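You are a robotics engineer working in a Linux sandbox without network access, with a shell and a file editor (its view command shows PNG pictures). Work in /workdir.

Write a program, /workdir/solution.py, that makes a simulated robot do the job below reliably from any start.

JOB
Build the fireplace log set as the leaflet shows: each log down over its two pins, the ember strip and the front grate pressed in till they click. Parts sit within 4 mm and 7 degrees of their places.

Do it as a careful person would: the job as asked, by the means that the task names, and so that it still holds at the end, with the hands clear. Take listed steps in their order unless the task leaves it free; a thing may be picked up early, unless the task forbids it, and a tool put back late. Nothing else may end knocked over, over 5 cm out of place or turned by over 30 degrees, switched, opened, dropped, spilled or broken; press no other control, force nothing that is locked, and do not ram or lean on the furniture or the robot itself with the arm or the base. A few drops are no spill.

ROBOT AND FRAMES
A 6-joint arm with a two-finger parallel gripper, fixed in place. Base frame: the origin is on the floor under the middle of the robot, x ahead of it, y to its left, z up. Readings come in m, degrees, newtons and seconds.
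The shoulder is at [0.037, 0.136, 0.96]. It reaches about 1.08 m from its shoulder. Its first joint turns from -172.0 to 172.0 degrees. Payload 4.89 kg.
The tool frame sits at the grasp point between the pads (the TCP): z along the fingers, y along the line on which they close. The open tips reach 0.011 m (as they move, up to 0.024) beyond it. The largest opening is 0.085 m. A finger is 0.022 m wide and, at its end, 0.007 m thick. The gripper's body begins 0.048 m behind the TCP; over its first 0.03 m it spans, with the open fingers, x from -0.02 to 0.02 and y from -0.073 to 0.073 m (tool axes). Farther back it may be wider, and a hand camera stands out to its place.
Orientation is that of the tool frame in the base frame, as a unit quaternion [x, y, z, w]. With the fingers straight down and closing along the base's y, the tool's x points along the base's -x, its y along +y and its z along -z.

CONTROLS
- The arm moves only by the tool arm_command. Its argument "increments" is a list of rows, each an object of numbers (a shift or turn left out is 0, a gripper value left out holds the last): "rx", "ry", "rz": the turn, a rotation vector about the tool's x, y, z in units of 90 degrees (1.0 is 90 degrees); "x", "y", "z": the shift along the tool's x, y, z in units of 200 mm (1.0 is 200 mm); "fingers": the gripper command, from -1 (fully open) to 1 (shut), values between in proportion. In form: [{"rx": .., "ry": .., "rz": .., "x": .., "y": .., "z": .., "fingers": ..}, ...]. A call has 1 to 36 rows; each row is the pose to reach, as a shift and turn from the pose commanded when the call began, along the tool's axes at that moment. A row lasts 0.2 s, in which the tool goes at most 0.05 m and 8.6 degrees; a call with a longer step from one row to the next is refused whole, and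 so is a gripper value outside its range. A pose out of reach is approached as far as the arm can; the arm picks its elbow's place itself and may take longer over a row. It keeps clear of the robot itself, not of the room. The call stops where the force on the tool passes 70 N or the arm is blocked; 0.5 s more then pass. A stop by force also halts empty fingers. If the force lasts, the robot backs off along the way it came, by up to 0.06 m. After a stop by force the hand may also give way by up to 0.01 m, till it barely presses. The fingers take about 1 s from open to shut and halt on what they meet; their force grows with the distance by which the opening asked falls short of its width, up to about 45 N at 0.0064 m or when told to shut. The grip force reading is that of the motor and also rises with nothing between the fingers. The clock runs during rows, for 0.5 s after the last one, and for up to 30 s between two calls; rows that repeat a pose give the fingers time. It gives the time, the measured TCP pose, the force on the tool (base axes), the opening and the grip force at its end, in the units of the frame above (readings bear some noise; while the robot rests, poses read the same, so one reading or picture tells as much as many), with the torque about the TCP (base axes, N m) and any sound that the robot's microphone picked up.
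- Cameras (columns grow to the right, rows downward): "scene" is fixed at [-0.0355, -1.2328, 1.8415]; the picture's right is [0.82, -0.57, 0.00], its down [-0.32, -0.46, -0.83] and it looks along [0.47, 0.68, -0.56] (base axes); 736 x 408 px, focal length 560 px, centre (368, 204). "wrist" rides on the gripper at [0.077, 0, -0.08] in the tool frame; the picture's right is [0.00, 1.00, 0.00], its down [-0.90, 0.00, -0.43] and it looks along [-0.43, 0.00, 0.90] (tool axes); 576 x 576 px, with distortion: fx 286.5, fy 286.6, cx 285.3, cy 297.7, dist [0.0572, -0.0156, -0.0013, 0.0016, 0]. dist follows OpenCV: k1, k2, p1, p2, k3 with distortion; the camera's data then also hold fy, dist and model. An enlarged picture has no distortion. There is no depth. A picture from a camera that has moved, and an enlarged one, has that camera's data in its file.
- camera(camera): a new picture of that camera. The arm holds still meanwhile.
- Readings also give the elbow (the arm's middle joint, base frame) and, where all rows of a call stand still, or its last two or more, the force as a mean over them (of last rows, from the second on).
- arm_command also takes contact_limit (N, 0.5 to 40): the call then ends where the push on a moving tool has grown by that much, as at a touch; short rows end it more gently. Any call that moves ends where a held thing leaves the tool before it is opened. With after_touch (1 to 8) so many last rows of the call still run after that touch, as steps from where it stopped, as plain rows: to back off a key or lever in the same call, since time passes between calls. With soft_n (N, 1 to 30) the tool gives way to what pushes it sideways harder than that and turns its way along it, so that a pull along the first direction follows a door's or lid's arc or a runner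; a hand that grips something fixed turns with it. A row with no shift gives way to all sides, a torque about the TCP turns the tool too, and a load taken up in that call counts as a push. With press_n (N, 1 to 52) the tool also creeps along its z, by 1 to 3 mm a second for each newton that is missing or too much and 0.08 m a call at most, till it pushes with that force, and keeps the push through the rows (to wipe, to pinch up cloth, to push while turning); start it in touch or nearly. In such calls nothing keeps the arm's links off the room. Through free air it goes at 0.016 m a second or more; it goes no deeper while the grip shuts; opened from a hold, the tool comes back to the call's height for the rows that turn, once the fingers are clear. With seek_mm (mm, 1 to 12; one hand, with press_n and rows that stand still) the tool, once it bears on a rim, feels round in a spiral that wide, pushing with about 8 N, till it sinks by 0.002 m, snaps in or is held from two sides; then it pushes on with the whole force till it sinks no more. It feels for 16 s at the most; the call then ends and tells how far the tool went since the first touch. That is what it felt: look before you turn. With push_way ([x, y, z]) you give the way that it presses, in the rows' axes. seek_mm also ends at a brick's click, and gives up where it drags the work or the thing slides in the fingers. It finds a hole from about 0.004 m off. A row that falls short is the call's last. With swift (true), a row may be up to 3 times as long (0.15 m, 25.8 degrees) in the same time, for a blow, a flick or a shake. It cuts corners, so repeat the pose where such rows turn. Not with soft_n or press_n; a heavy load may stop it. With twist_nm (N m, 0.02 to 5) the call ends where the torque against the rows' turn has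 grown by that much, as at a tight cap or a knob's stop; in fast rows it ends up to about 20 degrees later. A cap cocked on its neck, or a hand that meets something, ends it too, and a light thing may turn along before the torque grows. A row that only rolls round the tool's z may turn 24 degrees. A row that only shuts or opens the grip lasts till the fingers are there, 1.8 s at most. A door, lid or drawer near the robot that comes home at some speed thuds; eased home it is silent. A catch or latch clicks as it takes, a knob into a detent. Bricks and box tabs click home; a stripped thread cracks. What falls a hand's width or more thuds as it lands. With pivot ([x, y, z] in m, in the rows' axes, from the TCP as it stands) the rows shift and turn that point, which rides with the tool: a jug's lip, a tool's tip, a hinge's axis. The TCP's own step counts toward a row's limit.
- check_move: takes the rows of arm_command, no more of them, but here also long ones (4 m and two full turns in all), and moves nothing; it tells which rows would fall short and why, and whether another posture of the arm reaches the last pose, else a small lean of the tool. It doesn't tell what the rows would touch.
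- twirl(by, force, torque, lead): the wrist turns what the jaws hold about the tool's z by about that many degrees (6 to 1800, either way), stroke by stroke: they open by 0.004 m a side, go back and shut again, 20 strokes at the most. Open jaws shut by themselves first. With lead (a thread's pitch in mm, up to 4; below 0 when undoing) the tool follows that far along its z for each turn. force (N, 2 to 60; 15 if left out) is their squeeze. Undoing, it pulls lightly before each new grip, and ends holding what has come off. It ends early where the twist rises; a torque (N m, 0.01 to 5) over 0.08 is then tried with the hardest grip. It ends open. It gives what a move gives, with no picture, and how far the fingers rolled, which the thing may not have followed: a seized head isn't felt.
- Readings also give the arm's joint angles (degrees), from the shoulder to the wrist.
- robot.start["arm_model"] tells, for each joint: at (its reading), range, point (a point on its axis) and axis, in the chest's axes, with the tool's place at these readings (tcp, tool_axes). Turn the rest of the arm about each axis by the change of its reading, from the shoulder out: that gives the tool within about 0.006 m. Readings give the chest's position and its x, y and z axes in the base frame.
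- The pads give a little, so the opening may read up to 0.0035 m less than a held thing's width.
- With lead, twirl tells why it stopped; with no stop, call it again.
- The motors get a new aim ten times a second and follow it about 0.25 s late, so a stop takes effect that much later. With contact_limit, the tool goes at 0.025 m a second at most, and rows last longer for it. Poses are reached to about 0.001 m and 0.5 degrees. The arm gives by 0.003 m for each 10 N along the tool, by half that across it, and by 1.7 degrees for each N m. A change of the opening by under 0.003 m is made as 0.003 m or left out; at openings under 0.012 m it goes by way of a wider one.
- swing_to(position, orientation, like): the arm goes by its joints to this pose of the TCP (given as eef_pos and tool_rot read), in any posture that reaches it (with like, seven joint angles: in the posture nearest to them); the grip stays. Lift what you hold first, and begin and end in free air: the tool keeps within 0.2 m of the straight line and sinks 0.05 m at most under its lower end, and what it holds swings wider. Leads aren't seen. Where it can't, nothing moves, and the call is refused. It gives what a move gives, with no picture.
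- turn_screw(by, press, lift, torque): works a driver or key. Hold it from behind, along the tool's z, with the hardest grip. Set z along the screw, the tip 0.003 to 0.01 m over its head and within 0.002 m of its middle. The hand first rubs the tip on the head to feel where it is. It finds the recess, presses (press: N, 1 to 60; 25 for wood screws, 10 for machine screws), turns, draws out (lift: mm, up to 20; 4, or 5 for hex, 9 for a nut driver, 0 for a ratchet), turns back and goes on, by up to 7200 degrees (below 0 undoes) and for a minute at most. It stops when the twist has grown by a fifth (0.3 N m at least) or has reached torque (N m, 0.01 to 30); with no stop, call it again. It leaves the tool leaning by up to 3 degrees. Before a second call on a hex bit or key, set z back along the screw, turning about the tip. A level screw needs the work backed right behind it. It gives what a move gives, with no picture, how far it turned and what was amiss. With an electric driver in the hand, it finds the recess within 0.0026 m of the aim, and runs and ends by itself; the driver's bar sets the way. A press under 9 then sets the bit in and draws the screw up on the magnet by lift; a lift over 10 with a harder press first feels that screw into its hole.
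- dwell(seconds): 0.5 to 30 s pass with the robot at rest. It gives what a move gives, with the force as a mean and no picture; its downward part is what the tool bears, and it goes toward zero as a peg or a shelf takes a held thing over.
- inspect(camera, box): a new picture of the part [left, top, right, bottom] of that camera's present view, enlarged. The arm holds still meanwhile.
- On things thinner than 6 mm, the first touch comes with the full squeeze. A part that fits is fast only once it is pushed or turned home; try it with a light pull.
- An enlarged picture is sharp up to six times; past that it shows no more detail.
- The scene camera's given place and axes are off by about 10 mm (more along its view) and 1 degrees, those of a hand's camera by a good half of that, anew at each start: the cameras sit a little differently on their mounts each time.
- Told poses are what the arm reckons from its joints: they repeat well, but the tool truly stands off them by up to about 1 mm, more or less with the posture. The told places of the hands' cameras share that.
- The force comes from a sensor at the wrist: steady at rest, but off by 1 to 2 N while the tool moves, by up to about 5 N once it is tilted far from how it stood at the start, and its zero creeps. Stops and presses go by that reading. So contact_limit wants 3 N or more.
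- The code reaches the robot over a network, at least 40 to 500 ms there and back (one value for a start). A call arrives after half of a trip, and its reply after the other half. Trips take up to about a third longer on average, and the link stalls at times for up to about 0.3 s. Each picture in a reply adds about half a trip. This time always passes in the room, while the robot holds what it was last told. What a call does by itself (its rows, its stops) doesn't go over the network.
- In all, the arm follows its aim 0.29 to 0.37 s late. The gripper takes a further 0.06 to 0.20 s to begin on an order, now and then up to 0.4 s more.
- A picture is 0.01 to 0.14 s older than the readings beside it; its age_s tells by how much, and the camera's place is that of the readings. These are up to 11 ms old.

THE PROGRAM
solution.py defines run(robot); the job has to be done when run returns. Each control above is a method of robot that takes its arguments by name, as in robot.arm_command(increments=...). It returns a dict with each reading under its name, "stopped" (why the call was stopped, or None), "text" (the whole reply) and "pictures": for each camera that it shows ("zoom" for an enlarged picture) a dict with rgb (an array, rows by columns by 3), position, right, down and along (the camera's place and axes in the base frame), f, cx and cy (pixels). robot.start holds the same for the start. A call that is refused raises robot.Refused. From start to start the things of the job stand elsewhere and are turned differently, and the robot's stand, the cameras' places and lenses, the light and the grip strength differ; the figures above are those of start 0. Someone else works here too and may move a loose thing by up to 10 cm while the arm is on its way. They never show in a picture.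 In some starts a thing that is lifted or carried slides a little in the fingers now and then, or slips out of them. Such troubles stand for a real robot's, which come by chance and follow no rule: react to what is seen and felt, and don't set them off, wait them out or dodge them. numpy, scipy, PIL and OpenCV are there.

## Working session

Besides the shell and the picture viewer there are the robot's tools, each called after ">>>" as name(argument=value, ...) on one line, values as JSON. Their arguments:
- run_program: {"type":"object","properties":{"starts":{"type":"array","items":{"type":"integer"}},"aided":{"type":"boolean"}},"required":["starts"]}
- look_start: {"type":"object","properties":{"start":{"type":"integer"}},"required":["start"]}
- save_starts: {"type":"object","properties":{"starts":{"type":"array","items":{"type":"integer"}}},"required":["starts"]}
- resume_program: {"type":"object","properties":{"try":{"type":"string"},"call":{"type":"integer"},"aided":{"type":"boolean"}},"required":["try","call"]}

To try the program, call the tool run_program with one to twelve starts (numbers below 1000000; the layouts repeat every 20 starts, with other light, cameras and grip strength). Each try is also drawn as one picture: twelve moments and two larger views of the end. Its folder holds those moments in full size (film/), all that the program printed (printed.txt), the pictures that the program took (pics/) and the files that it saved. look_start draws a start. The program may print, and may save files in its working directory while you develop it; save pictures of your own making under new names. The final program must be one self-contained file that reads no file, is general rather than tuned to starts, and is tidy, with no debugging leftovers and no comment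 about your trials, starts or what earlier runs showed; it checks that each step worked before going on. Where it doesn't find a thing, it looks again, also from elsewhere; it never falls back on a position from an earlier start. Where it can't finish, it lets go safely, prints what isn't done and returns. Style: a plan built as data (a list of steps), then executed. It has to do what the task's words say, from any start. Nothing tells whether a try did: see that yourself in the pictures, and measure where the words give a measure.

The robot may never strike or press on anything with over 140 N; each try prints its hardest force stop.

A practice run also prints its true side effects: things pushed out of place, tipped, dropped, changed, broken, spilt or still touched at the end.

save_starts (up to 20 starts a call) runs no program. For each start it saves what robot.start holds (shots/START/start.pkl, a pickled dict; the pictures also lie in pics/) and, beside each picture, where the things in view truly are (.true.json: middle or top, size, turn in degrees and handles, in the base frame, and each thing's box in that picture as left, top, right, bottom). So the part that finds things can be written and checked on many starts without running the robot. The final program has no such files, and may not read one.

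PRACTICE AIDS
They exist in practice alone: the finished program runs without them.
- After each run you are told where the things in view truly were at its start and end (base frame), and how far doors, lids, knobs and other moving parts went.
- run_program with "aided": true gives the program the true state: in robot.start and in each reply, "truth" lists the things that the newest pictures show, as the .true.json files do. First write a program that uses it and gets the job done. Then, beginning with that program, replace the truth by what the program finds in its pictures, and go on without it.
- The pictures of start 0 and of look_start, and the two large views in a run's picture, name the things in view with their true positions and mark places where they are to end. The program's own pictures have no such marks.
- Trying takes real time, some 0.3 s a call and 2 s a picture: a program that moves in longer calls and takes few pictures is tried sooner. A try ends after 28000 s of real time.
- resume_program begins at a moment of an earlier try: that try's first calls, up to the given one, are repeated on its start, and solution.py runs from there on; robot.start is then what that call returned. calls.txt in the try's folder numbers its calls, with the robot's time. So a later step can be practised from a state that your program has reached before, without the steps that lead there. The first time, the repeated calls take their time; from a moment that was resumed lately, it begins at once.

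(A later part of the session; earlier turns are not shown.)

```bash
cd /workdir && sed -n 1,420p solution.py
```

```text
"""Builds the fireplace log set: ember strip, five logs and front grate on the log bed.

The hand camera is calibrated on the bed, and every part is found by fitting its shape to
pictures. The job is the list PLAN; each step looks, acts, checks and tries again if needed.
Poses are 4 x 4 matrices in metres and angles are in degrees. Shapes are written in mm. A part's
x runs along its length and its z points up when it is built in. The bed's frame lies in the
middle of its top, with y toward the back.
"""
import copy
import itertools
from dataclasses import dataclass
from functools import lru_cache

import cv2
import numpy as np
from scipy.optimize import least_squares, minimize
from scipy.spatial import ConvexHull, cKDTree
from scipy.spatial.distance import cdist
from scipy.spatial.transform import Rotation

MM = 0.001


# ---------------------------------------------------------------- poses and solids

def shift(x=0.0, y=0.0, z=0.0):
    pose = np.eye(4)
    pose[:3, 3] = x, y, z
    return pose


def turn(x=0.0, y=0.0, z=0.0):
    """A pure turn, given as a rotation vector."""
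    pose = np.eye(4)
    pose[:3, :3] = cv2.Rodrigues(np.radians([x, y, z]))[0]
    return pose


def inverse(pose):
    return np.linalg.inv(pose)


def apply(pose, points):
    return np.asarray(points) @ pose[:3, :3].T + pose[:3, 3]


def unit(vectors):
    return vectors / np.maximum(np.linalg.norm(vectors, axis=-1, keepdims=True), 1e-12)


def rotation_vector(pose):
    return Rotation.from_matrix(pose[:3, :3]).as_rotvec(degrees=True)


def wrap(angle, period=360.0):
    return (angle + period / 2) % period - period / 2


def heading(pose):
    return np.degrees(np.arctan2(pose[1, 0], pose[0, 0]))


def pitch(pose):
    return np.degrees(np.arcsin(np.clip(-pose[2, 0], -1, 1)))


def roll(pose):
    return np.degrees(np.arctan2(pose[2, 1], pose[2, 2]))


def level(pose):
    """The pose without its pitch and roll."""
    return shift(*pose[:3, 3]) @ turn(z=heading(pose))


def distance(a, b):
    return np.linalg.norm(a[:3, 3] - b[:3, 3])


class Solid:
    """The convex hull of some corners, given in mm."""

    def __init__(self, corners):
        self.corners = np.asarray(corners, float) * MM
        hull = ConvexHull(self.corners)
        self.planes, face = np.unique(hull.equations.round(6), axis=0, return_inverse=True)
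        face = face.ravel()
        self.triangles = self.corners[hull.simplices]
        self.edges = np.array([(*np.delete(hull.simplices[i], k), face[i], face[j])
                               for i, row in enumerate(hull.neighbors) for k, j in enumerate(row)
                               if i < j and face[i] != face[j]])

    def gap(self, points):
        """How far outside each point is, at the least; below zero inside."""
        return (points @ self.planes[:, :3].T + self.planes[:, 3]).max(axis=1)

    def entry(self, eye, rays):
        """Where each ray from the eye enters, in units of its length; infinite if it misses."""
        slope = rays @ self.planes[:, :3].T
        slope[np.abs(slope) < 1e-12] = 1e-12
        crossing = -(self.planes[:, :3] @ eye + self.planes[:, 3]) / slope
        near = np.where(slope < 0, crossing, -np.inf).max(axis=1)
        far = np.where(slope > 0, crossing, np.inf).min(axis=1)
        return np.where((near < far) & (near > 0), near, np.inf)

    def rim(self, eye):
        """The edges that bound the solid as seen from the eye, as pairs of corners."""
        facing = self.planes[:, :3] @ eye + self.planes[:, 3] > 0
        return self.corners[self.edges[facing[self.edges[:, 2]] != facing[self.edges[:, 3]], :2]]


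def box(xs, ys, zs):
    return Solid(list(itertools.product(xs, ys, zs)))


def around(middle, half):
    return middle - half, middle + half


def ring(radius, count):
    angles = (np.arange(count) + 0.5) * 2 * np.pi / count
    return radius * np.stack([np.cos(angles), np.sin(angles)], axis=1)


def skin(solids, spacing=4 * MM):
    """Points all over the surfaces of the solids."""
    points = []
    for a, b, c in np.concatenate([solid.triangles for solid in solids]):
        count = int(max(np.linalg.norm(b - a), np.linalg.norm(c - a)) / spacing * 2) + 2
        u, v = np.mgrid[0:1:count * 1j, 0:1:count * 1j].reshape(2, -1, 1)
        points.append((a + u * (b - a) + v * (c - a))[(u + v <= 1.0001).ravel()])
    points = np.concatenate(points)
    return points[np.unique(np.round(points / spacing), axis=0, return_index=True)[1]]


# ---------------------------------------------------------------- the parts

class Shape:
    """A kind of part: its solids, its size, its colour and the ways in which it can lie.

    colour holds the ranges of its tone, warmth and greenness, taken against the wood of the board.
    rolls are those at which it is looked for. tips says, for each roll at which it rests, from which
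    rolls it tips there when it is let go.
    marks are the outlines of its slots or holes, and lumps are solids with no definite outline.
    """

    def __init__(self, solids, size, colour, tips=None, rolls=(0,), marks=(), holes=(), lumps=()):
        self.solids, self.bulk = solids, [*solids, *lumps]
        self.length, self.width, self.height = np.array(size) * MM
        self.colour, self.tips, self.rolls = colour, tips, rolls
        self.marks = [np.array(mark) * MM for mark in marks]
        self.holes = np.array(holes) * MM
        self.corners = np.concatenate([solid.corners for solid in self.bulk])
        self.skin = skin(self.bulk)

    def lowest(self, pose):
        return apply(pose, self.corners)[:, 2].min()

    def set_on(self, pose, ground):
        return shift(z=ground - self.lowest(pose)) @ pose


ORANGE = (-1.8, 0.3), (0.42, 3.0), (-1, 0.12)
BROWN = (-1.4, -0.12), (-0.07, 0.4), (-1, -0.015)
WHITE = (0.08, 1.0), (-0.7, -0.16), (-1, 0.09)
LIGHT_GREY = (-0.55, 0.15), (-0.7, -0.16), (-1, 0.09)
GREY = (-1.8, -0.05), (-0.7, -0.16), (-1, 0.09)
BLACK = (-2.4, -0.55), (-0.7, -0.1), (-1, 0.09)

HOLE_RADIUS = 4.3
PINS = [(-110, -24, 60), (-40, -24, 33), (40, -24, 60), (110, -24, 33), (-55, 48, 60), (75, 48, 60)]
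POST_PITCH = 29.75
BED_HEIGHT = 20 * MM
BOARD_SIZE = np.array([0.8, 0.31])
BARE_WOOD = np.array([(x, y, 0) for x in np.arange(-0.39, 0.39, 0.008) for y in np.arange(-0.15, 0.15, 0.008)
                      if abs(x) > 0.165 or abs(y) > 0.095])


def log_shape(length, width, height, spacing, colour):
    limit = np.arcsin(height / width)
    side = [(width / 2 * np.cos(a), width / 2 * np.sin(a)) for a in np.linspace(-limit, limit, 6)]
    solid = Solid([(x, way * y, z) for x in around(0, length / 2) for way in (-1, 1) for y, z in side])
    holes = [(x, 0, height / 2) for x in around(0, spacing / 2)]
    marks = [np.c_[ring(HOLE_RADIUS, 12), np.zeros(12)] + hole for hole in holes]
    tips = {0: range(0, 24, 2), 47: range(24, 70, 2), 90: range(70, 112, 2), 133: range(112, 148, 2)}
    return Shape([solid], (length, width, height), colour, tips, marks=marks, holes=holes)


def bed_shape():
    solids = [box(around(0, 147), around(0, 75), (-10, 0)), box(around(0, 150), around(0, 78), (-20, -10))]
    solids += [Solid([(x + u, y + v, z) for u, v in ring(3.7, 6) for z in (0, top)]) for x, y, top in PINS]
    slots = [[(-x, y - half, 0), (x, y - half, 0), (x, y + half, 0), (-x, y + half, 0)]
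             for x, y, half in ((110.5, 10, 10.5), (125.5, -63, 8.5))]
    return Shape(solids, (300, 156, 20), GREY, marks=slots)


def strip_shape():
    bar = box(around(0, 110), around(0, 10), around(0, 10))
    crest = (7, 10), (6.2, 13), (2.5, 16)
    lumps = Solid([(x, way * y, z) for x in around(0, 108) for way in (-1, 1) for y, z in crest])
    tips = {0: range(0, 32, 2), 90: range(90, 124, 4), 141: range(141, 160, 4)}
    return Shape([bar], (220, 20, 20), ORANGE, tips, rolls=(0, 141, -141, 180), lumps=[lumps])


def grate_shape():
    solids = [box(around(0, 125), around(0, 7.9), around(0, 7.75)), box(around(0, 125), around(0, 3), (28.25, 32.75))]
    for x in np.arange(-4, 5) * POST_PITCH:
        solids.append(box(around(x, 3), around(0, 2.75), (7.75, 28.25)))
        solids.append(Solid([(x + u * size, v * size, z) for u, v in ring(1, 6)
                             for size, z in ((3, 32.75), (3.5, 35.5), (1, 43))]))
    return Shape(solids, (250, 16, 15.5), BLACK, {0: range(0, 13, 3), 98: [98]}, rolls=(0, 98, -98))


BED = bed_shape()
STRIP = strip_shape()
GRATE = grate_shape()
BACK_LOG = log_shape(250, 48, 40, 130, BROWN)
FRONT_LOG = log_shape(124, 45, 40, 70, LIGHT_GREY)
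BIRCH_LOG = log_shape(135, 33, 28, 90.6, WHITE)
CHARRED_LOG = log_shape(120, 31, 27, 80.1, BLACK)


# ---------------------------------------------------------------- the hand

DOWN = turn(y=180)
FULL_OPENING = 0.085
FINGER_HALF_WIDTH = 11 * MM
CAMERA_AXES = turn(y=-25.46) @ turn(z=90)
CAMERA_PLACE = shift(0.077, 0, -0.08)


def tip_reach(opening):
    """How far the fingertips stand out beyond the TCP."""
    link = 0.0571
    return 0.024 - link + np.sqrt(link ** 2 - (opening / 2 - 0.005) ** 2)


@lru_cache(maxsize=None)
def hand_solids(opening_mm):
    """The fingers, their links, the gripper's body and the camera, in the tool frame."""
    pad, tip = opening_mm / 2, tip_reach(opening_mm * MM) / MM
    finger = [(11, pad, tip), (11, pad + 7, tip), (11, pad, tip - 37), (11, pad + 13, tip - 37)]
    knuckle = [(14, pad + 5, tip - 36), (14, pad + 13, tip - 36), (20, pad + 31, tip - 46),
               (20, pad + 31, tip - 57), (20, 66, -85), (20, 8, -85), (20, 8, -60)]
    solids = [Solid([(front * x, side * y, z) for x, y, z in corners for front in (-1, 1)])
              for corners in (finger, knuckle) for side in (-1, 1)]
    solids.append(Solid([(x, y, z) for x, y in ring(41, 12) for z in (-240, -95)]
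                        + [(x, y, -56) for x in (-16, 16) for y in (-22, 22)]))
    return solids, solids + [box((38, 100), (-20, 20), (-125, -76)), box((-60, -36), (-20, 20), (-125, -80))]


def hand_corners(opening):
    return np.concatenate([solid.corners for solid in hand_solids(round(opening / MM))[1]])


# ---------------------------------------------------------------- pictures

def plateau(values, low, high, soft):
    return np.clip(0.5 + np.minimum(values - low, high - values) / (2 * soft), 0, 1)


def colour_terms(colour):
    """Log brightness, warmth and greenness."""
    red, green, blue = np.moveaxis(np.log(colour + 0.02), -1, 0)
    return (red + green + blue) / 3, red - blue, green - (red + blue) / 2


def likeness(shape, colour):
    """From 0 to 1, how well colours taken against the wood suit this kind of part."""
    return np.prod([plateau(term, *span, soft)
                    for term, span, soft in zip(colour_terms(colour), shape.colour, (0.12, 0.07, 0.03))], axis=0)


def sample(image, pixels):
    flat = pixels.reshape(-1, 2).astype(np.float32)
    padded = np.resize(flat, (len(flat) // 1024 + 1, 1024, 2))
    values = cv2.remap(image, padded[..., 0], padded[..., 1], cv2.INTER_LINEAR, borderMode=cv2.BORDER_REPLICATE)
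    return values.reshape(-1, *image.shape[2:])[:len(flat)].reshape(*pixels.shape[:-1], *image.shape[2:])


class Mount:
    """How the hand camera truly sits, against its told place; shared by all pictures."""

    def __init__(self):
        self.error = np.eye(4)
        self.wood = np.array([0.75, 0.62, 0.46], np.float32)


class Picture:
    """An undistorted picture of the hand camera."""

    def __init__(self, data, position, opening, mount):
        axes = np.eye(4)
        axes[:3, :3] = Rotation.from_matrix(np.array([data["right"], data["down"], data["along"]]).T).as_matrix()
        self.tool = shift(*position) @ axes @ inverse(CAMERA_AXES)
        self.told = self.tool @ CAMERA_PLACE @ CAMERA_AXES
        self.mount = mount
        self.focal = data["f"]
        self.centre = np.array([data["cx"], data["cy"]]) - 0.5
        self.hand = hand_solids(round(opening / MM))[0]
        self.rgb = cv2.GaussianBlur(np.asarray(data["rgb"], np.float32) / 255, (0, 0), 0.8)
        self.size = np.array(self.rgb.shape[1::-1])
        self.colour, self.likenesses = self.rgb / mount.wood, {}

    @property
    def pose(self):
        return self.told @ self.mount.error

    @property
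    def eye(self):
        return self.pose[:3, 3]

    def project(self, points):
        seen = apply(inverse(self.pose), points)
        return seen[..., :2] / np.maximum(seen[..., 2:], 1e-3) * self.focal + self.centre

    def within(self, pixels, border=1):
        return ((pixels > border) & (pixels < self.size - 1 - border)).all(axis=-1)

    def balance(self, points, leeway=0.17):
        """Takes the colours against the wood at these points of the board, within leeway of its warmth so far."""
        pixels = self.project(points)
        colours = sample(self.rgb, pixels[self.within(pixels)])
        tone, warmth, green = colour_terms(colours)
        woody = ((np.abs(warmth - colour_terms(self.mount.wood)[1]) < leeway)
                 & (green > -0.005) & (green < 0.13) & (tone > -1.0))
        if woody.sum() > 40:
            bright = woody & (tone >= np.percentile(tone[woody], 30))
            self.mount.wood = np.median(colours[bright], axis=0)
            self.colour, self.likenesses = self.rgb / self.mount.wood, {}

    def likeness(self, shape):
        if shape not in self.likenesses:
            self.likenesses[shape] = likeness(shape, self.colour).astype(np.float32)
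        return self.likenesses[shape]

    def changes(self, before, shape, pose):
        """This picture, with the part's colour counted only where it lay or where an earlier picture differs."""
        pixels = np.stack(np.meshgrid(*map(np.arange, self.size)), axis=-1)
        points = apply(self.pose, 0.4 * np.dstack([(pixels - self.centre) / self.focal, np.ones(pixels.shape[:2])]))
        old, new = np.log(sample(before.colour, before.project(points)) + 0.05), np.log(self.colour + 0.05)
        change = np.maximum(new - cv2.dilate(old, None), cv2.erode(old, None) - new).max(axis=2)
        picture = copy.copy(self)
        changed = np.maximum(np.clip((change - 0.04) / 0.08, 0, 1), self.mask(shape.bulk, pose))
        picture.likenesses = {shape: self.likeness(shape) * changed}
        return picture

    def mask(self, solids, pose, grow=0):
        """The pixels that these solids cover."""
        image = np.zeros(self.rgb.shape[:2], np.uint8)
        for solid in solids:
            pixels = np.clip(self.project(apply(pose, solid.corners)), -2e4, 2e4)
            cv2.fillConvexPoly(image, cv2.convexHull(np.round(pixels * 8).astype(np.int32)), 1, shift=3)
        if grow:
            image = cv2.dilate(image, np.ones((2 * grow + 1, 2 * grow + 1), np.uint8))
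        return image.astype(bool)

    def covered(self, others):
        """The pixels that the hand and the other bodies cover."""
        masks = [self.mask(shape.bulk, pose, 2) for shape, pose in others]
        return np.any([self.mask(self.hand, self.tool, 2), *masks], axis=0)

    def hidden(self, points, others):
        """Which points lie outside the picture, or behind the hand or one of the other bodies."""
        hidden = ~self.within(self.project(points))
        for solids, pose in [(self.hand, self.tool), *((shape.bulk, at) for shape, at in others)]:
            back = inverse(pose)
            eye = apply(back, self.eye)
            rays = apply(back, points) - eye
            for solid in solids:
                hidden |= solid.entry(eye, rays) < 0.995
        return hidden


# ---------------------------------------------------------------- fitting shapes to pictures

def spread(segments, spacing):
    """Evenly spaced points on line segments, with the stretch that each stands for."""
    points, stretches = [], []
    for a, b in segments:
        count = max(1, round(np.linalg.norm(b - a) / spacing))
        points.append(a + (np.arange(count)[:, None] + 0.5) / count * (b - a))
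        stretches.append(np.tile((b - a) / count, (count, 1)))
    return np.concatenate(points), np.concatenate(stretches)


def outline(shape, eye):
    """Points on the shape's silhouette and marks: place, stretch, outward way, and which are marks."""
    def samples(segments, middle):
        points, stretches = spread(segments, 6 * MM)
        outward = unit(np.cross(stretches, points - eye))
        outward *= np.sign(((points - middle) * outward).sum(axis=1, keepdims=True))
        return np.stack([points, stretches, outward])

    rims = np.concatenate([samples(solid.rim(eye), solid.corners.mean(axis=0)) for solid in shape.solids], axis=1)
    beside = rims[0] + 0.6 * MM * rims[2] - eye
    rims = rims[:, np.all([np.isinf(solid.entry(eye, beside)) for solid in shape.solids], axis=0)]
    marks = [samples(zip(mark, np.roll(mark, 1, axis=0)), mark.mean(axis=0))
             for mark in shape.marks if unit(eye - mark.mean(axis=0))[2] > 0.25]
    points, stretches, outward = np.concatenate([rims, *marks], axis=1)
    return points, stretches, outward, np.arange(len(points)) >= rims.shape[1]


def find_edges(shape, pose, picture, others, span):
    """Looks across the outline, up to span either way, for the part's edges in the picture.

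    Gives the outline's points, the planes through the camera in which their edges lie, and weights.
    """
    points, stretches, outward, marked = outline(shape, apply(inverse(pose), picture.eye))
    places, stretches, outward = apply(pose, points), stretches @ pose[:3, :3].T, outward @ pose[:3, :3].T
    seen = ~picture.hidden(places, [*others, (shape, pose)] if shape is BED else others)
    for way in (-1, 1):
        seen &= ~picture.hidden(places + way * (span / 2 + MM) * outward, [])
    points, places, stretches, outward, marked = (a[seen] for a in (points, places, stretches, outward, marked))
    step = span / 8
    across = np.arange(-12, 13) * step
    probes = (places[:, None, None] + across[:, None, None] * outward[:, None, None]
              + np.linspace(-0.4, 0.4, 5)[:, None] * stretches[:, None, None])
    profile = sample(picture.colour, picture.project(probes)).mean(axis=2)
    change = profile[:, 4:-2] - profile[:, 2:-4]
```

```bash
cd /workdir && sed -n 420,870p solution.py
```

```text
    change = profile[:, 4:-2] - profile[:, 2:-4]
    contrast = np.sqrt(change.mean(axis=2) ** 2 + 4 * (change[..., 0] - change[..., 2]) ** 2)
    contrast /= profile.mean(axis=(1, 2))[:, None] + 0.15
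    like = likeness(shape, profile)
    inner, outer = (like[:, :-6] + like[:, 1:-5]) / 2, (like[:, 6:] + like[:, 5:-1]) / 2
    darker_inside = np.where(change.mean(axis=2) > 0, 1.0, 0.3)
    trust = np.where(marked[:, None], darker_inside, 0.25 + 0.75 * inner * (1 - 0.7 * outer))
    merit = trust * contrast / (contrast + 0.15) * np.exp(-0.5 * (across[3:-3] / span) ** 2)
    peaks = (contrast[:, 1:-1] >= contrast[:, :-2]) & (contrast[:, 1:-1] >= contrast[:, 2:])
    chosen = np.argmax(merit[:, 1:-1] * peaks, axis=1) + 1
    rows = np.arange(len(points))
    before, peak, after = (contrast[rows, chosen + k] for k in (-1, 0, 1))
    summit = 0.5 * (after - before) / np.maximum(2 * peak - before - after, 1e-6)
    offset = across[chosen + 3] + step * np.clip(summit, -1, 1)
    planes = unit(np.cross(stretches, places + offset[:, None] * outward - picture.eye)) @ picture.pose[:3, :3]
    weights = merit[rows, chosen] * peaks[rows, chosen - 1] * np.sqrt(np.linalg.norm(stretches, axis=1) / (6 * MM))
    return points, planes, weights * np.where(marked & bool(len(shape.holes)), 3.0, 1.0)


def nudged(pose, change):
    """The pose after a shift (mm) and a turn (degrees) along its own level axes."""
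    frame = level(pose)
    return frame @ shift(*change[:3] * MM) @ turn(*change[3:6]) @ inverse(frame) @ pose


def fit(shape, start, pictures, others, slack, spans=(6, 4, 2.5, 1.5), calibrate=False):
    """Fits the pose to the edges in the pictures; slack says how freely each of its terms may go.

    Gives the pose and the share of the outline that lies on an edge. With calibrate, the camera's
    mount is fitted as well.
    """
    mount, first_error = pictures[0].mount, pictures[0].mount.error
    slack = np.array([*slack, *((10, 10, 10, 1, 1, 1) if calibrate else ())], float)
    change, support = np.zeros(len(slack)), 0.0

    def error_for(terms):
        return first_error @ shift(*terms[6:9] * MM) @ turn(*terms[9:]) if calibrate else first_error

    for span in spans:
        found = [find_edges(shape, nudged(start, change), picture, others, span * MM) for picture in pictures]
        weights = np.concatenate([edges[2] for edges in found])
        if len(weights) < 10:
            return start, 0.0

        def misses(terms):
            pose, error = nudged(start, terms), error_for(terms)
            return np.concatenate([(apply(inverse(picture.told @ error) @ pose, points) * planes).sum(axis=1)
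                                   for picture, (points, planes, _) in zip(pictures, found)]) / MM

        for width in (span, span / 2, span / 3):
            pull = weights / np.sqrt(1 + (misses(change) / width) ** 2) ** 2
            change = least_squares(lambda terms: np.r_[misses(terms) * pull, terms / slack], change, method="lm").x
        mount.error = error_for(change)
        support = np.mean((np.abs(misses(change)) < 1.0) * np.minimum(weights / 0.3, 1))
    return nudged(start, change), support


# ---------------------------------------------------------------- finding parts

CELL = 2.5 * MM
CELLS = np.stack(np.meshgrid(np.arange(-0.6, 0.6, CELL), np.arange(-0.32, 0.32, CELL), [0.0]), axis=-1)[:, :, 0]


def best(results):
    """The one with the highest score among (score, ...) results."""
    return max(results, key=lambda result: result[0])


def likeness_map(shape, pictures, plane, others):
    """How much each cell of a level plane looks like this kind of part, where no known body is."""
    total, count = np.full(CELLS.shape[:2], 0.003), np.full(CELLS.shape[:2], 0.01)
    for picture in pictures:
        pixels = picture.project(apply(plane, CELLS))
        seen = picture.within(pixels) & (sample(picture.covered(others).astype(np.float32), pixels) < 0.5)
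        total += seen * sample(picture.likeness(shape), pixels)
        count += seen
    return (total / count).astype(np.float32)


def matches(shape, like, plane, allowed, count):
    """The best places for the part's footprint on a likeness map, as (score, level pose)."""
    reach = int((shape.length / 2 + shape.width / 2 + 12 * MM) / CELL)
    rows, columns = np.mgrid[-reach:reach + 1, -reach:reach + 1] * CELL
    angles, scores = np.arange(0, 180, 4), []
    for angle in np.radians(angles):
        outside = np.maximum(np.abs(columns * np.cos(angle) + rows * np.sin(angle)) - shape.length / 2,
                             np.abs(rows * np.cos(angle) - columns * np.sin(angle)) - shape.width / 2)
        core, border = outside < 0, (outside > 3 * MM) & (outside < 12 * MM)
        scores.append(cv2.filter2D(like, -1, core / core.sum() - 0.8 * border / border.sum()))
    merit, angle_of = np.where(allowed, np.max(scores, axis=0), -1), np.argmax(scores, axis=0)
    found = []
    for _ in range(count):
        cell = np.unravel_index(np.argmax(merit), merit.shape)
        found.append((merit[cell], plane @ shift(*CELLS[cell]) @ turn(z=angles[angle_of[cell]])))
        offsets = np.abs(apply(inverse(found[-1][1]) @ plane, CELLS))
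        merit[(offsets[..., 0] < 0.65 * shape.length) & (offsets[..., 1] < shape.width / 2 + 0.015)] = -1
    return found


def overlap(shape, pose, pictures, others):
    """From 0 to 1, how well the part at this pose coincides with a patch of its colour."""
    common = union = 1e-6
    for picture in pictures:
        like, hand = picture.likeness(shape), picture.covered([])
        inside = picture.mask(shape.solids, pose) & ~hand
        grow = round(6 * MM * picture.focal / distance(picture.pose, pose))
        beside = picture.mask(shape.solids, pose, grow) & ~picture.mask(shape.bulk, pose) & ~picture.covered(others)
        common += like[inside].sum()
        union += inside.sum() + like[beside].sum() + 1
    return common / union


def hole_tones(shape, pose, pictures, others, spots):
    """For each hole of a log that shows: 1 on its top or -1 on its underside, and the tones at spots (mm) around it."""
    spots = np.insert(spots * MM, 2, 0, axis=-1)
    for picture, face, hole in itertools.product(pictures, (1, -1), shape.holes):
        points = apply(pose, spots + hole * (1, 1, face))
        flat = points.reshape(-1, 3)
        if face * unit(picture.eye - flat[0]) @ pose[:3, 2] > 0.3 and not picture.hidden(flat, others).any():
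            yield face, colour_terms(sample(picture.colour, picture.project(points)))[0]


def hole_contrast(shape, pose, pictures, others):
    """How much darker than their surroundings the places of a log's holes are."""
    contrasts = [np.percentile(tone[6:], 25) - tone[:6].mean()
                 for _, tone in hole_tones(shape, pose, pictures, others, np.r_[ring(2, 6), ring(7, 12)])]
    return np.sum(contrasts) / (len(contrasts) + 0.5)


def upside_down(shape, pose, pictures, others):
    """Whether a log lies the other way up than this pose has it; the holes in its underside are countersunk."""
    middles = np.mgrid[-1.5:2:0.5, -1.5:2:0.5].reshape(2, -1).T
    spots = middles[:, None, None] + [ring(5.25, 24), ring(6.25, 24)]
    return sum(face * np.sign(np.abs(np.median(tone[:, 1] - tone[:, 0], axis=1)).max() - 0.1)
               for face, tone in hole_tones(shape, pose, pictures, others, spots)) > 0


def rolled(pose, angle):
    return level(pose) @ turn(y=pitch(pose)) @ turn(x=angle)


def log_roll(shape, pose, pictures, others):
    """The roll at which a log's holes show; a log that shows none lies on its side."""
    angles = np.arange(-88, 92, 4)
    contrasts = [max(hole_contrast(shape, rolled(pose, angle) @ shift(x=along * MM), pictures, others)
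                     for along in (-2, 0, 2)) for angle in angles]
    return angles[np.argmax(contrasts)] if max(contrasts) > 0.3 else 90


def lump_share(pose, pictures):
    """How much of the strip's colour stands out beyond the face that this pose has on top."""
    points = np.linspace((-0.1, 0, 0.0125), (0.1, 0, 0.0125), 60)
    shares = [0.0]
    for picture in pictures:
        eye = apply(inverse(pose), picture.eye)
        clear = np.isinf(STRIP.solids[0].entry(eye, points - (0, 0, 1.3 * MM) - eye))
        clear &= ~picture.hidden(apply(pose, points), [])
        if clear.sum() > 20:
            shares.append(sample(picture.likeness(STRIP), picture.project(apply(pose, points[clear]))).mean())
    return max(shares)


def strip_roll(pose, pictures):
    """The roll at which the strip's lumps show; lumps that don't stand out to a side are on top."""
    base = wrap(roll(pose), 90)
    share, angle = max((lump_share(rolled(pose, base + way), pictures), base + way) for way in (-90, 90))
    return angle if share > 0.25 else base


def lying_pose(shape, guess, pictures, others, ground=None):
    """Fits a part near the guess, in each way that it can lie: flat on the ground, or else freely.

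    Gives a score from 0 to 2 and the pose.
    """
    slack = (30, 30, 15, 5, 10, 10) if ground is None else (30, 30, 0.2, 0.05, 0.05, 10)
    results = []
    for angle in (*shape.rolls, roll(guess)) if ground is None else shape.rolls:
        start = rolled(guess if ground is None else level(guess), angle)
        pose, support = fit(shape, start if ground is None else shape.set_on(start, ground),
                            pictures, others, slack, (10, 7, 4, 2.5, 1.5))
        if shape is STRIP and (angle == 0 or ground is None):
            pose = rolled(pose, strip_roll(pose, pictures))
        if len(shape.holes):
            start = rolled(pose, log_roll(shape, pose, pictures, others))
            pose, support = fit(shape, start if ground is None else shape.set_on(start, ground),
                                pictures, others, (30, 30, max(slack[2], 0.5), 5, slack[4], 10), (4, 2.5, 1.5))
        results.append((overlap(shape, pose, pictures, others) + support, pose))
    return best(results)


def find_bed(picture, spot, done):
    """The pose of the bed that bears the done steps' parts, searched for around a spot; None if it isn't seen."""
    results, shapes = [(0.0, None)], {BED, *(step.shape for step in done)}
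    for rise in (-0.04, 0, 0.04):
        plane = spot @ shift(z=rise)
        like = np.max([likeness_map(shape, [picture], plane, []) for shape in shapes], axis=0)
        for (_, guess), flip in itertools.product(matches(BED, like, plane, True, 2), (0, 180)):
            pose = guess @ turn(z=flip)
            for spans in ((14, 10, 7), (4, 3)):
                parts = [(step.shape, step.seat(pose)) for step in done]
                pose, support = fit(BED, pose, [picture], parts, (30, 30, 30, 0.05, 0.05, 10), spans)
            bodies = [(BED, pose), *parts]
            cover = np.mean([overlap(shape, at, [picture], without(bodies, at)) for shape, at in bodies])
            results.append((support + cover, pose))
    score, pose = best(results)
    return pose if score > 0.9 else None


def spine(shape, pose):
    return apply(pose, np.linspace((-shape.length / 2, 0, 0), (shape.length / 2, 0, 0), 25))


def find_parts(shapes, pictures, known, board):
    """One loose part for each of the shapes, as far as they show on the board: (shape, pose)."""
    allowed = (np.abs(CELLS[..., 0]) < 0.53) & (CELLS[..., 1] > -0.26) & (CELLS[..., 1] < 0.19)
    options, missing, guesses = [], list(shapes), []
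    for shape in dict.fromkeys(shapes):
        plane = board @ shift(z=0.55 * shape.height)
        like = likeness_map(shape, pictures, plane, known)
        options += [(score, shape, pose) for score, pose in matches(shape, like, plane, allowed, 4)]
    for score, shape, guess in sorted(options, key=lambda option: -option[0]):
        taken = any((cdist(spine(shape, guess), spine(*other)).min(axis=1) < 0.015).mean() > 0.3 for other in guesses)
        if score > 0.35 and shape in missing and not taken:
            missing.remove(shape)
            guesses.append((shape, guess))
    return [(shape, lying_pose(shape, guess, pictures, known + without(guesses, guess), board[2, 3])[1])
            for shape, guess in guesses]


def descend(cost, start, stride, precision):
    """The terms near start that cost least, with that cost."""
    start = np.array(start, float)
    options = dict(initial_simplex=np.r_[[start], start + stride * np.eye(len(start))], xatol=precision, fatol=1e-3)
    result = minimize(cost, start, method="Nelder-Mead", options=options)
    return result.fun, result.x


def coinciding(shape, guess, pictures, others, board):
    """The pose near the guess at which the part covers a patch of its colour best, and how well, from 0 to 1."""
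    def misfit(pose):
        rise = shape.lowest(pose) - board[2, 3]
        return 0.5 * max(rise, 0) + 20 * max(-0.01 - rise, 0) - overlap(shape, pose, pictures, others)

    least, change = descend(lambda terms: misfit(nudged(guess, terms)), np.zeros(6), 12, 0.7)
    return -least, nudged(guess, change)


def find_stray(shape, pictures, board):
    """The rough pose of a part that may lie on anything, from pictures of what has changed; None if none shows."""
    planes = [board @ shift(z=shape.height / 2 + rise) for rise in np.arange(0, 0.1, 0.02)]
    score, guess = best(matches(shape, likeness_map(shape, pictures, plane, []), plane, True, 1)[0] for plane in planes)
    if score < 0.15:
        return None
    score, pose = best(coinciding(shape, rolled(guess, angle), pictures, [], board)
                       for angle in (shape.rolls if shape is GRATE else [0]))
    return pose if score > 0.22 else None


def without(bodies, pose):
    return [body for body in bodies if body[1] is not pose]


def seated_pose(shape, seat, pictures, others):
    """Fits a part near its seat; gives the share of its outline that shows there, and its pose."""
    pose, support = fit(shape, seat, pictures, others, (5, 5, 5, 2, 3, 3), (5, 3, 2, 1.5))
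    return support, pose


# ---------------------------------------------------------------- watching a part in the fingers

GRAINS = (1.3 * MM, 0.6 * MM)
SLIDES = list(itertools.product(range(-36, 37, 3), range(-3, 13, 3), range(-21, 22, 3), [0]))


def shifted_along(shape, pose, picture, others):
    """Whether an upright part clearly lies elsewhere along its length, as its holes or else its ends show."""
    if abs(roll(pose)) > 20:
        return False
    measure, margin = (hole_contrast, 0.6) if len(shape.holes) else (overlap, 0.025)
    shifts = np.arange(-110, 111, 2)
    scores = np.array([measure(shape, pose @ shift(x * MM), [picture], others) for x in shifts])
    return scores.max() > scores[np.abs(shifts) <= 4].max() + margin


def texture(picture, grain):
    """The picture's pattern of light and dark at about this size, as seen on a held part."""
    tone, blur = np.log(picture.rgb.mean(axis=2) + 0.05), grain * picture.focal / 0.12
    return cv2.GaussianBlur(tone, (0, 0), blur) - cv2.GaussianBlur(tone, (0, 0), 3 * blur)


class Imprint:
    """The surface of a part as it looked when it was gripped, by which any later slide is measured."""

    def __init__(self, shape, pose, picture):
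        shown = picture.mask(shape.solids, pose) & ~picture.mask(picture.hand, picture.tool, 8)
        pixels = np.argwhere(shown[::5, ::5])[:, ::-1] * 5
        camera = inverse(pose) @ picture.pose
        rays = np.c_[(pixels - picture.centre) / picture.focal, np.ones(len(pixels))] @ camera[:3, :3].T
        depth = np.min([solid.entry(camera[:3, 3], rays) for solid in shape.solids], axis=0)
        hit = np.isfinite(depth)
        self.points = camera[:3, 3] + rays[hit] * depth[hit, None]
        self.patterns = [sample(texture(picture, grain), pixels[hit]) for grain in GRAINS]
        self.in_tool = inverse(picture.tool) @ pose

    def slid(self, slide):
        """The part's pose in the tool frame after it went along, down, swung and rolled."""
        along, down, swing, spin = slide
        return shift(along * MM, 0, down * MM) @ turn(y=swing) @ self.in_tool @ turn(x=spin)

    def find(self, picture):
        """How well the surface is recognised in this picture, from 0 to 1, and the part's pose in the tool frame."""
        textures = [texture(picture, grain) for grain in GRAINS]
        hand = picture.mask(picture.hand, picture.tool, 8).astype(np.float32)

        def mismatch(slide, fine=1):
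            pixels = picture.project(apply(picture.tool @ self.slid(slide), self.points))
            seen = picture.within(pixels) & (sample(hand, pixels) < 0.5)
            if seen.sum() < 50:
                return 0.0
            agreement = np.corrcoef(self.patterns[fine][seen], sample(textures[fine], pixels[seen]))[0, 1]
            return -agreement * seen.mean() ** 0.3

        still = -mismatch(np.zeros(4))
        starts = [(0, 0, 0, 0), *sorted(SLIDES, key=lambda slide: mismatch(slide, 0))[:6]]
        least, slide = min((descend(mismatch, start, 1.5, 0.05) for start in starts), key=lambda result: result[0])
        return (-least, self.slid(slide)) if -least > still + 0.08 else (still, self.in_tool)


# ---------------------------------------------------------------- the arm

SHOULDER = np.array([0.06, 0.0, 0.96])
ARM_LENGTH = 0.817
RELEASE = 5 * MM


class Setback(Exception):
    """Something didn't go as planned, so the step has to look again and start over."""


def split(tool):
    """The tool's yaw, and its lean from straight down as a rotation vector."""
    _, _, z, w = Rotation.from_matrix((tool @ DOWN)[:3, :3]).as_quat()
    yaw = wrap(np.degrees(2 * np.arctan2(z, w)))
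    return yaw, rotation_vector(turn(z=-yaw) @ tool @ DOWN)


def between(start, goal, share):
    """A pose on the way between two; the yaw never passes 180 degrees, where the wrist would wind up."""
    yaw, lean, place = (a + share * (b - a) for a, b in zip((*split(start), start[:3, 3]), (*split(goal), goal[:3, 3])))
    return shift(*place) @ turn(z=yaw) @ turn(*lean) @ DOWN


def wrist_joints(tool):
    """The angle of the first joint, and the places of the wrist and of the forearm's end."""
    wrist = apply(tool, (0, 0, -0.242))
    x, y, _ = wrist - SHOULDER
    swing = np.arctan2(y, x) - np.arcsin(min(0.133 / np.hypot(x, y), 1))
    side = np.array([-np.sin(swing), np.cos(swing), 0])
    return np.degrees(swing), wrist, wrist - 0.1 * unit(np.cross(tool[:3, 2], side)) - 0.133 * side


def reachable(tool, spare=0.01):
    swing, _, forearm = wrist_joints(tool)
    yaw, lean = split(tool)
    return (0.25 < np.linalg.norm(forearm - SHOULDER) < ARM_LENGTH - spare
            and abs(yaw) < 170 and abs(swing - yaw) < 152 and np.linalg.norm(lean) < 60)


def within_reach(tool):
    """The pose, drawn in toward the robot if it is too far out."""
    outward = wrist_joints(tool)[2] - SHOULDER
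    return shift(*-max(np.linalg.norm(outward) - ARM_LENGTH + 0.01, 0) * 1.2 * unit(outward[:2])) @ tool


def row_for(change):
    """The row of arm_command that shifts and turns the tool by this change."""
    values = *change[:3, 3] / 0.2, *rotation_vector(change) / 90
    return dict(zip(("x", "y", "z", "rx", "ry", "rz"), map(float, values)))


class Arm:
    """Moves, grips and takes pictures. aim is the pose last told, and holding the width of what it holds."""

    def __init__(self, robot):
        self.robot, self.reply = robot, robot.start
        self.lens = robot.start["pictures"]["wrist"]
        self.mount = Mount()
        self.aim = self.pose
        self.holding = 0
        self.heard_click = False

    @property
    def pose(self):
        pose = shift(*self.reply["eef_pos"])
        pose[:3, :3] = Rotation.from_quat(self.reply["tool_rot"]).as_matrix()
        return pose

    @property
    def opening(self):
        return self.reply["grip_width"]

    @property
    def force(self):
        return np.array(self.reply["contact_force"])

    def send(self, rows, goal, **options):
        self.reply = self.robot.arm_command(increments=rows, **options)
        self.heard_click |= any(line.startswith("heard") and ("snap" in line or "click" in line)
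                                for line in self.reply["text"].splitlines())
        arrived = (not self.reply["stopped"] and distance(goal, self.pose) < 2.5 * MM
                   and np.linalg.norm(rotation_vector(inverse(goal) @ self.pose)) < 1.5)
        self.aim = between(goal, self.pose, 0.25) if arrived else self.pose
        if "left the tool" in (self.reply["stopped"] or "") or (self.holding and self.opening < 2.5 * MM):
            self.grip(max(self.holding, self.opening) + RELEASE)
            raise Setback("it slipped out of the fingers")

    def move(self, goal, pace=0.04, **options):
        """Goes straight to the goal, pace at a time; False if a contact_limit ended the way early."""
        start = self.aim
        turning = np.hypot(split(goal)[0] - split(start)[0], np.linalg.norm(split(goal)[1] - split(start)[1]))
        count = int(max(distance(start, goal) / pace, turning / 7)) + 1
        poses = [between(start, goal, min(k / count, 1)) for k in range(1, count + 3)]
        for part in np.array_split(poses, int(max(len(poses) / 36.01, turning / 160)) + 1):
            self.send([row_for(inverse(self.aim) @ pose) for pose in part], part[-1], **options)
            if self.reply["stopped"] and "contact_limit" not in options:
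                raise Setback(f"the arm was stopped: {self.reply['stopped']}")
            if self.reply["stopped"]:
                return False
            if "out of reach" in self.reply["text"] and distance(part[-1], self.pose) > 0.012:
                raise Setback("the arm doesn't reach there")
        return True

    def push(self, depth):
        """Aims that much further along the fingers, whatever is in the way."""
        self.send([{"z": depth / 0.2 * share} for share in (0.5, 1, 1)], self.aim @ shift(z=depth))

    def grip(self, opening):
        self.holding = 0
        self.send([{"fingers": float(np.clip(1 - 2 * opening / FULL_OPENING, -1, 1))}] * 2, self.aim)

    def picture(self, points):
        """An enlarged picture of that part of the hand camera's view which holds these points."""
        size = self.lens["rgb"].shape[0]
        seen = apply(inverse(self.pose @ CAMERA_PLACE @ CAMERA_AXES @ self.mount.error), points)
        pixels = seen[:, :2] / np.maximum(seen[:, 2:], 0.02) * self.lens["f"] + (self.lens["cx"], self.lens["cy"])
        low, high = np.clip([pixels.min(axis=0) - 30, pixels.max(axis=0) + 30], 0, size)
        side = int(np.clip(max(high - low), size / 4, size))
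        left, top = (int(value) for value in np.clip((low + high - side) / 2, 0, size - side))
        reply = self.robot.inspect(camera="wrist", box=[left, top, left + side, top + side])
        return Picture(reply["pictures"]["zoom"], self.pose[:3, 3], self.opening, self.mount)
```

```bash
cd /workdir && sed -n 870,1140p solution.py
```

```text
# ---------------------------------------------------------------- planning holds and ways

FLIPS = (turn(), turn(z=180))
CLEAR_HEIGHT = 0.1
BACK_LIMIT = 0.185
# The room beside the part and the margin to other things with which the open fingers may come down (mm).
CLEARANCES = [(11, 5), (8, 4.5), (5.5, 3.5), (3.5, 2.5)]
# Pinches for a strip that has rolled over: least and most roll, cost, the hand's roll, y, z, width, tips (mm).
STRIP_PINCHES = [(70, 115, 0, 68, 4.8, 3, 28, -3.5), (70, 115, 12, 90, 0, 3, 26, -2),
                 (115, 160, 0, 135, 0, 0, 28, -4), (160, 180, 0, 180, 0, 0, 20, 1)]


@dataclass(frozen=True)
class Step:
    """One part to build in; lengths in mm.

    place is x and y on the bed, the height of its underside and its yaw. entry is how far above
    that it meets its pins or slot, and drop how far it may be left to sink by itself. It is gripped
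    where it is thick, offset from its middle, with the fingertips tips above its underside. Before
    it goes in, it is looked at this far aside, toward the front. A snug one goes in corner first.
    presses are the spots on its top (x, z and the fingers' yaw) at which it can be pressed home; one
    that clicks has to be.
    """
    name: str
    shape: Shape
    place: tuple
    entry: float
    drop: float
    thick: float
    tips: float
    presses: tuple
    clicks: bool = False
    snug: bool = False
    offset: float = 0
    aside: float = 0

    def seat(self, bed):
        x, y, z, yaw = self.place
        return bed @ shift(x * MM, y * MM, z * MM + self.shape.height / 2) @ turn(z=yaw)


class Room:
    """What the hand has to keep clear of: the board, the things behind it, and the bodies on it."""

    def __init__(self, board, bodies):
        self.board = board
        self.points = np.concatenate([np.full((1, 3), 9.0), *(apply(pose, shape.skin) for shape, pose in bodies)])
        self.tree = cKDTree(self.points)

    def admits(self, tool, opening, margin):
        corners = apply(inverse(self.board) @ tool, hand_corners(opening))
        joints = apply(inverse(self.board), wrist_joints(tool)[1:])
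        if corners[:, 2].min() < min(margin, 0.5 * MM) or joints[:, 2].min() < 0.085:
            return False
        if any(((points[:, 1] + radius > BACK_LIMIT) & (points[:, 2] - radius < 0.27)).any()
               for points, radius in ((corners, 0), (joints, 0.055))):
            return False
        lowest = self.board[2, 3] + corners[:, 2].min()
        points = apply(inverse(tool), self.points[self.points[:, 2] > lowest - 0.5 * MM])
        points = points[(np.abs(points[:, 0] - 0.02) < 0.09) & (np.abs(points[:, 1]) < 0.085) & (points[:, 2] < 0.03)]
        return not len(points) or all(solid.gap(points).min() > margin for solid in hand_solids(round(opening / MM))[1])

    def passes(self, tool, opening, margin):
        """Whether the hand can come to this pose along its fingers, and rise from it."""
        return (all(reachable(pose) for pose in (tool, shift(z=CLEAR_HEIGHT) @ tool, tool @ shift(z=-0.05)))
                and all(self.admits(tool @ shift(z=-back), opening, margin) for back in (0, 0.012, 0.025, 0.045)))

    def gap(self, shape, pose, girth=1.0):
        """How far a part at this pose, taken at that share of its girth, is from the nearest body."""
        return self.tree.query(apply(pose, shape.skin[::4] * (1, girth, girth)), distance_upper_bound=0.03)[0].min()

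    def has_place(self, shape, pose, margin):
        """Whether the part can lie there: on the board, with this margin to the other bodies."""
        beyond = np.abs(apply(inverse(self.board) @ pose, shape.corners)[:, :2]) - BOARD_SIZE / 2
        return beyond.max() < -6 * MM and self.gap(shape, pose) > margin


def viewpoint(eye, points, board, yaw=None):
    """The tool pose that puts the camera as near to eye as it can go, facing the points."""
    eye, target, room = np.array(eye, float), (points.min(axis=0) + points.max(axis=0)) / 2, Room(board, [])
    yaw = np.degrees(np.arctan2(target[1], target[0])) / 2 if yaw is None else yaw
    for _ in range(40):
        ahead, left, up = apply(turn(z=-yaw), target - eye)
        sideways, outward = np.degrees([np.arctan2(left, np.hypot(ahead, up)), np.arctan2(ahead, -up)])
        facing = turn(z=yaw) @ turn(x=0.6 * sideways) @ turn(y=13.5 - outward) @ DOWN
        tool = shift(*eye) @ facing @ inverse(CAMERA_PLACE)
        too_low = board[2, 3] + CLEAR_HEIGHT - apply(tool, hand_corners(FULL_OPENING))[:, 2].min()
        if too_low < 0 and reachable(tool, 0.025) and room.admits(tool, FULL_OPENING, 0.02):
            break
        eye += (0, 0, too_low + 2 * MM) if too_low > 0 else (-0.015 * eye[0], -0.015 * eye[1], 0.002)
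    return tool


def close_viewpoints(shape, pose, board, slants, count):
    """Tool poses for looking at a part from the first few of these slants that can be told apart."""
    frame, tools = level(pose) @ FLIPS[int(pose[0, 0] - pose[1, 0] < 0)], {}
    for slant in slants:
        eye = apply(frame @ turn(x=slant), (0, 0, 0.2 + 0.4 * shape.length))
        tool = viewpoint(eye, apply(pose, shape.corners), board)
        _, y, z = (inverse(frame) @ tool @ CAMERA_PLACE)[:3, 3]
        reached = np.degrees(np.arctan2(-y, z))
        if len(tools) < count and all(abs(reached - other) > 13 for other in tools):
            tools[reached] = tool
    return [tools[slant] for slant in sorted(tools)]


def cheapest_first(options):
    """Sorts (cost, ...) options."""
    return sorted(options, key=lambda option: option[0])


def pinch(tips, width):
    """The tool pose whose fingertips, closed to this width, stand at the frame tips and point down its z."""
    return tips @ DOWN @ shift(z=-tip_reach(width))


def holds(step, pose):
    """Ways to grip the part as it lies, as (cost, tool pose in the part's frame, width)."""
    shape, tilt = step.shape, roll(pose)
    if shape is GRATE and abs(tilt) > 45:
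        yield from post_holds(tilt)
        return
    if shape is STRIP and abs(tilt) > 70:
        side = np.sign(tilt)
        pinches = [(cost, shift(0, side * y * MM, z * MM) @ turn(x=-side * angle), width * MM, tips * MM, (0,))
                   for least, most, cost, angle, y, z, width, tips in STRIP_PINCHES if least < abs(tilt) <= most]
    elif shape is STRIP and abs(tilt) > 20:
        pinches = [(0, turn(x=-tilt), 28 * MM, -2.5 * MM, (0, 2))]
    elif len(shape.holes) and abs(tilt) > 12:
        across = np.ptp(apply(turn(x=tilt), shape.corners)[:, 1])
        pinches = [(0, turn(x=-tilt), across, (-1.5 if abs(tilt) > 157 else -4.5) * MM, (0, 4, 8))]
    else:
        rises = (0, 4, 8, 11) if len(shape.holes) else (0, 4)
        pinches = [(0, shift(step.offset * MM), step.thick * MM, step.tips * MM - shape.height / 2, rises)]
    alongs = np.arange(-1, 3) * POST_PITCH * MM if shape is GRATE else np.linspace(-0.36, 0.36, 13) * shape.length
    for cost, frame, width, tips, rises in pinches:
        for along, lean, rise in itertools.product(alongs, (0, -10, -20, -30, 10, 20, 30), rises):
            low = tips + rise * MM + FINGER_HALF_WIDTH * abs(np.sin(np.radians(lean)))
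            if lean == 0 or len(rises) > 1:
                yield (cost + abs(along) / 0.015 + abs(lean + pitch(pose)) / 5 + rise / 2 + 4 * max(rise - 4, 0),
                       pinch(frame @ shift(along, 0, low) @ turn(y=lean), width), width)


def post_holds(tilt):
    """Ways to grip a post of the lying grate, with a corner of each finger in the windows beside it.

    A hand that leans toward the finials can stand the grate up; the other way it can only carry it.
    """
    side = np.sign(tilt)
    for post, lean, flip in itertools.product((0, -1, 1), (50, -40), FLIPS):
        corner = shift(post * POST_PITCH * MM, -side * 3.2 * MM, 20.3 * MM) @ turn(x=-side * 98)
        tips = corner @ turn(z=-side * 90) @ turn(y=lean) @ shift(x=-np.sign(lean) * FINGER_HALF_WIDTH) @ flip
        yield 2 * abs(post) + (lean < 0) * 20, pinch(tips, 6 * MM), 6 * MM


def approach_opening(tool, width, room):
    """The widest useful opening with which the hand gets to this pose; None if there is none."""
    into_windows = width < 0.01 and tool[2, 2] > -0.82
    openings = ((width + 2 * spare * MM, margin * MM) for spare, margin in ([(7, 2)] if into_windows else CLEARANCES))
    return next((opening for opening, margin in openings if room.passes(tool, opening, margin)), None)


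def seating(step, bed, hold, width, room):
    """How a part held like this goes in: (cost, its seat, how far above that it is let go), or None."""
    options = []
    for flip in FLIPS:
        seat = step.seat(bed) @ flip
        yaw, lean = split(seat @ hold)
        drop = next((drop for drop in np.arange(0, step.drop + 0.1, 2) * MM
                     if room.passes(shift(z=drop) @ seat @ hold, width + RELEASE, 0.5 * MM)), None)
        if drop is not None and np.linalg.norm(lean) < 35:
            options.append((abs(yaw + 15) / 100 + drop / 0.004, seat, drop))
    return cheapest_first(options)[0] if options else None


def tipped(shape, stance, angle):
    """Where a part that stands on one edge comes to lie when it tips over that edge to this roll."""
    pivot = shape.corners[np.argmin(apply(turn(x=roll(stance)), shape.corners)[:, 2])]
    return shape.set_on(shift(y=apply(stance, pivot)[1] - apply(turn(x=angle), pivot)[1]) @ turn(x=angle), 0)


def easy_holds(step, pose):
    """The best way or two to grip the part as it lies, as (tool pose in the part's frame, width)."""
    options = list(holds(step, pose))
    least = min(cost for cost, _, _ in options)
    return [(hold, width) for cost, hold, width in options if cost < least + 0.1]


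def laying(step, pose, hold, width, room):
    """Where to set down a part held like this, as upright as can be and easy to grip again, or None."""
    shape, side, bare = step.shape, np.sign(roll(pose)) or 1, Room(room.board, [])
    spots = [room.board @ shift(x, y) @ turn(z=yaw) for x in np.arange(-0.36, 0.361, 0.02)
             for y in np.arange(-0.14, 0.13, 0.01) for yaw in range(0, 360, 45)]
    spots.sort(key=lambda spot: distance(spot, pose) + abs(wrap(heading(spot) - heading(pose))) / 2000
               + 0.5 * np.linalg.norm(spot[:2, 3]))
    for (resting, angles), slope in itertools.product(shape.tips.items(), (0, 0.5, 1)):
        for angle in angles:
            stance = shape.set_on(turn(y=slope * pitch(pose)) @ turn(x=side * angle), 0)
            trial = room.board @ shift(y=-0.1) @ stance @ hold
            if np.linalg.norm(split(trial)[1]) > 58 or not bare.admits(trial, width + RELEASE, 0.5 * MM):
                continue
            rest = tipped(shape, stance, side * resting)
            mishap = tipped(shape, stance, side * 90) if angle > resting + 12 else rest
            regrips = easy_holds(step, rest)
            for spot in spots:
                tool, lying = spot @ stance @ hold, spot @ rest
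                if (reachable(tool, 0.02) and room.has_place(shape, lying, 0.018)
                        and room.has_place(shape, spot @ mishap, 0.016) and room.passes(tool, width + RELEASE, 4 * MM)
                        and any(reachable(lying @ again, 0.03) and room.passes(lying @ again, size + 0.014, 4 * MM)
                                for again, size in regrips)):
                    return spot @ stance
    return None


def picking(step, pose, bed, room, built):
    """The best way to pick the part up: (its pose, the hold, its width, the opening), or None.

    built is the room without the loose parts. A hold with which it can go straight in comes first.
    """
    options = cheapest_first((cost + abs(split(pose @ flip @ hold)[0] + 15) / 100, pose @ flip, hold, width)
                             for flip in FLIPS for cost, hold, width in holds(step, pose @ flip))
    direct, others = [], []
    for cost, lying, hold, width in options:
        if direct and cost > min(option[0] for option in direct):
            break
        opening = approach_opening(lying @ hold, width, room)
        if opening:
            way = seating(step, bed, hold, width, built)
            cost += (0.022 + width - opening) / 0.006 + (way[0] if way else 0)
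            (direct if way else others).append((cost, lying, hold, width, opening))
    if direct:
        return cheapest_first(direct)[0][1:]
    return next((option[1:] for option in cheapest_first(others)[:6]
                 if laying(step, *option[1:4], room) is not None), None)


def strokes(shape, pose):
    """Ways to push a part: along it with the shut fingers, or else sideways with one of the open fingers.

    Each is the fingertips' frame at the touch, the opening, the way of the push and its length.
    """
    frames = [level(pose) @ flip for flip in FLIPS]
    behind = shift(-shape.length / 2 - FINGER_HALF_WIDTH, 0, -0.25 * shape.height)
    for yaw, length, frame in itertools.product((0, 90), np.arange(0.04, 0.2, 0.01), frames):
        yield frame @ behind @ turn(z=yaw), 0, frame[:3, 0], length
    for height, frame in itertools.product(np.arange(0, 0.02, 2 * MM), frames):
        points = apply(inverse(frame) @ pose, shape.skin)
        if points[:, 2].max() > height + 3.5 * MM:
            side = points[points[:, 2] >= height, 1].min()
            yield frame @ shift(0, side + FULL_OPENING / 2, height), FULL_OPENING, frame[:3, 1], 0.025


def shoving(step, pose, room):
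    """How to push a part to where it can be gripped: the hand's first and last pose and its opening, or None."""
    shape = step.shape
    least_gap = min(room.gap(shape, pose, 0.75) / 2, 4 * MM)
    options = cheapest_first(holds(step, pose))[:25]
    for (tips, opening, way, length), flip in itertools.product(strokes(shape, pose), FLIPS):
        lane = [shift(*way * share) @ pose for share in np.arange(length, 0, -0.01)]
        middle, *ends = apply(inverse(room.board) @ lane[0], [(x * shape.length, 0, 0) for x in (0, -0.5, 0.5)])
        if (np.abs(middle[:2]) > BOARD_SIZE / 2 - 0.03).any() or max(end[1] for end in ends) > BACK_LIMIT - 0.02:
            continue
        run_up = (3 if opening else 7) * MM
        hands = [pinch(shift(*way * share) @ tips @ flip, opening) for share in np.linspace(-run_up, length, 5)]
        if (all(room.gap(shape, place, 0.75) > least_gap for place in lane)
                and all(room.passes(hand, opening, 1.5 * MM) for hand in hands)
                and any(room.passes(lane[0] @ hold @ turned, width + 0.012, 4 * MM)
                        for _, hold, width in options for turned in FLIPS)):
            return hands[0], hands[-1], opening
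```

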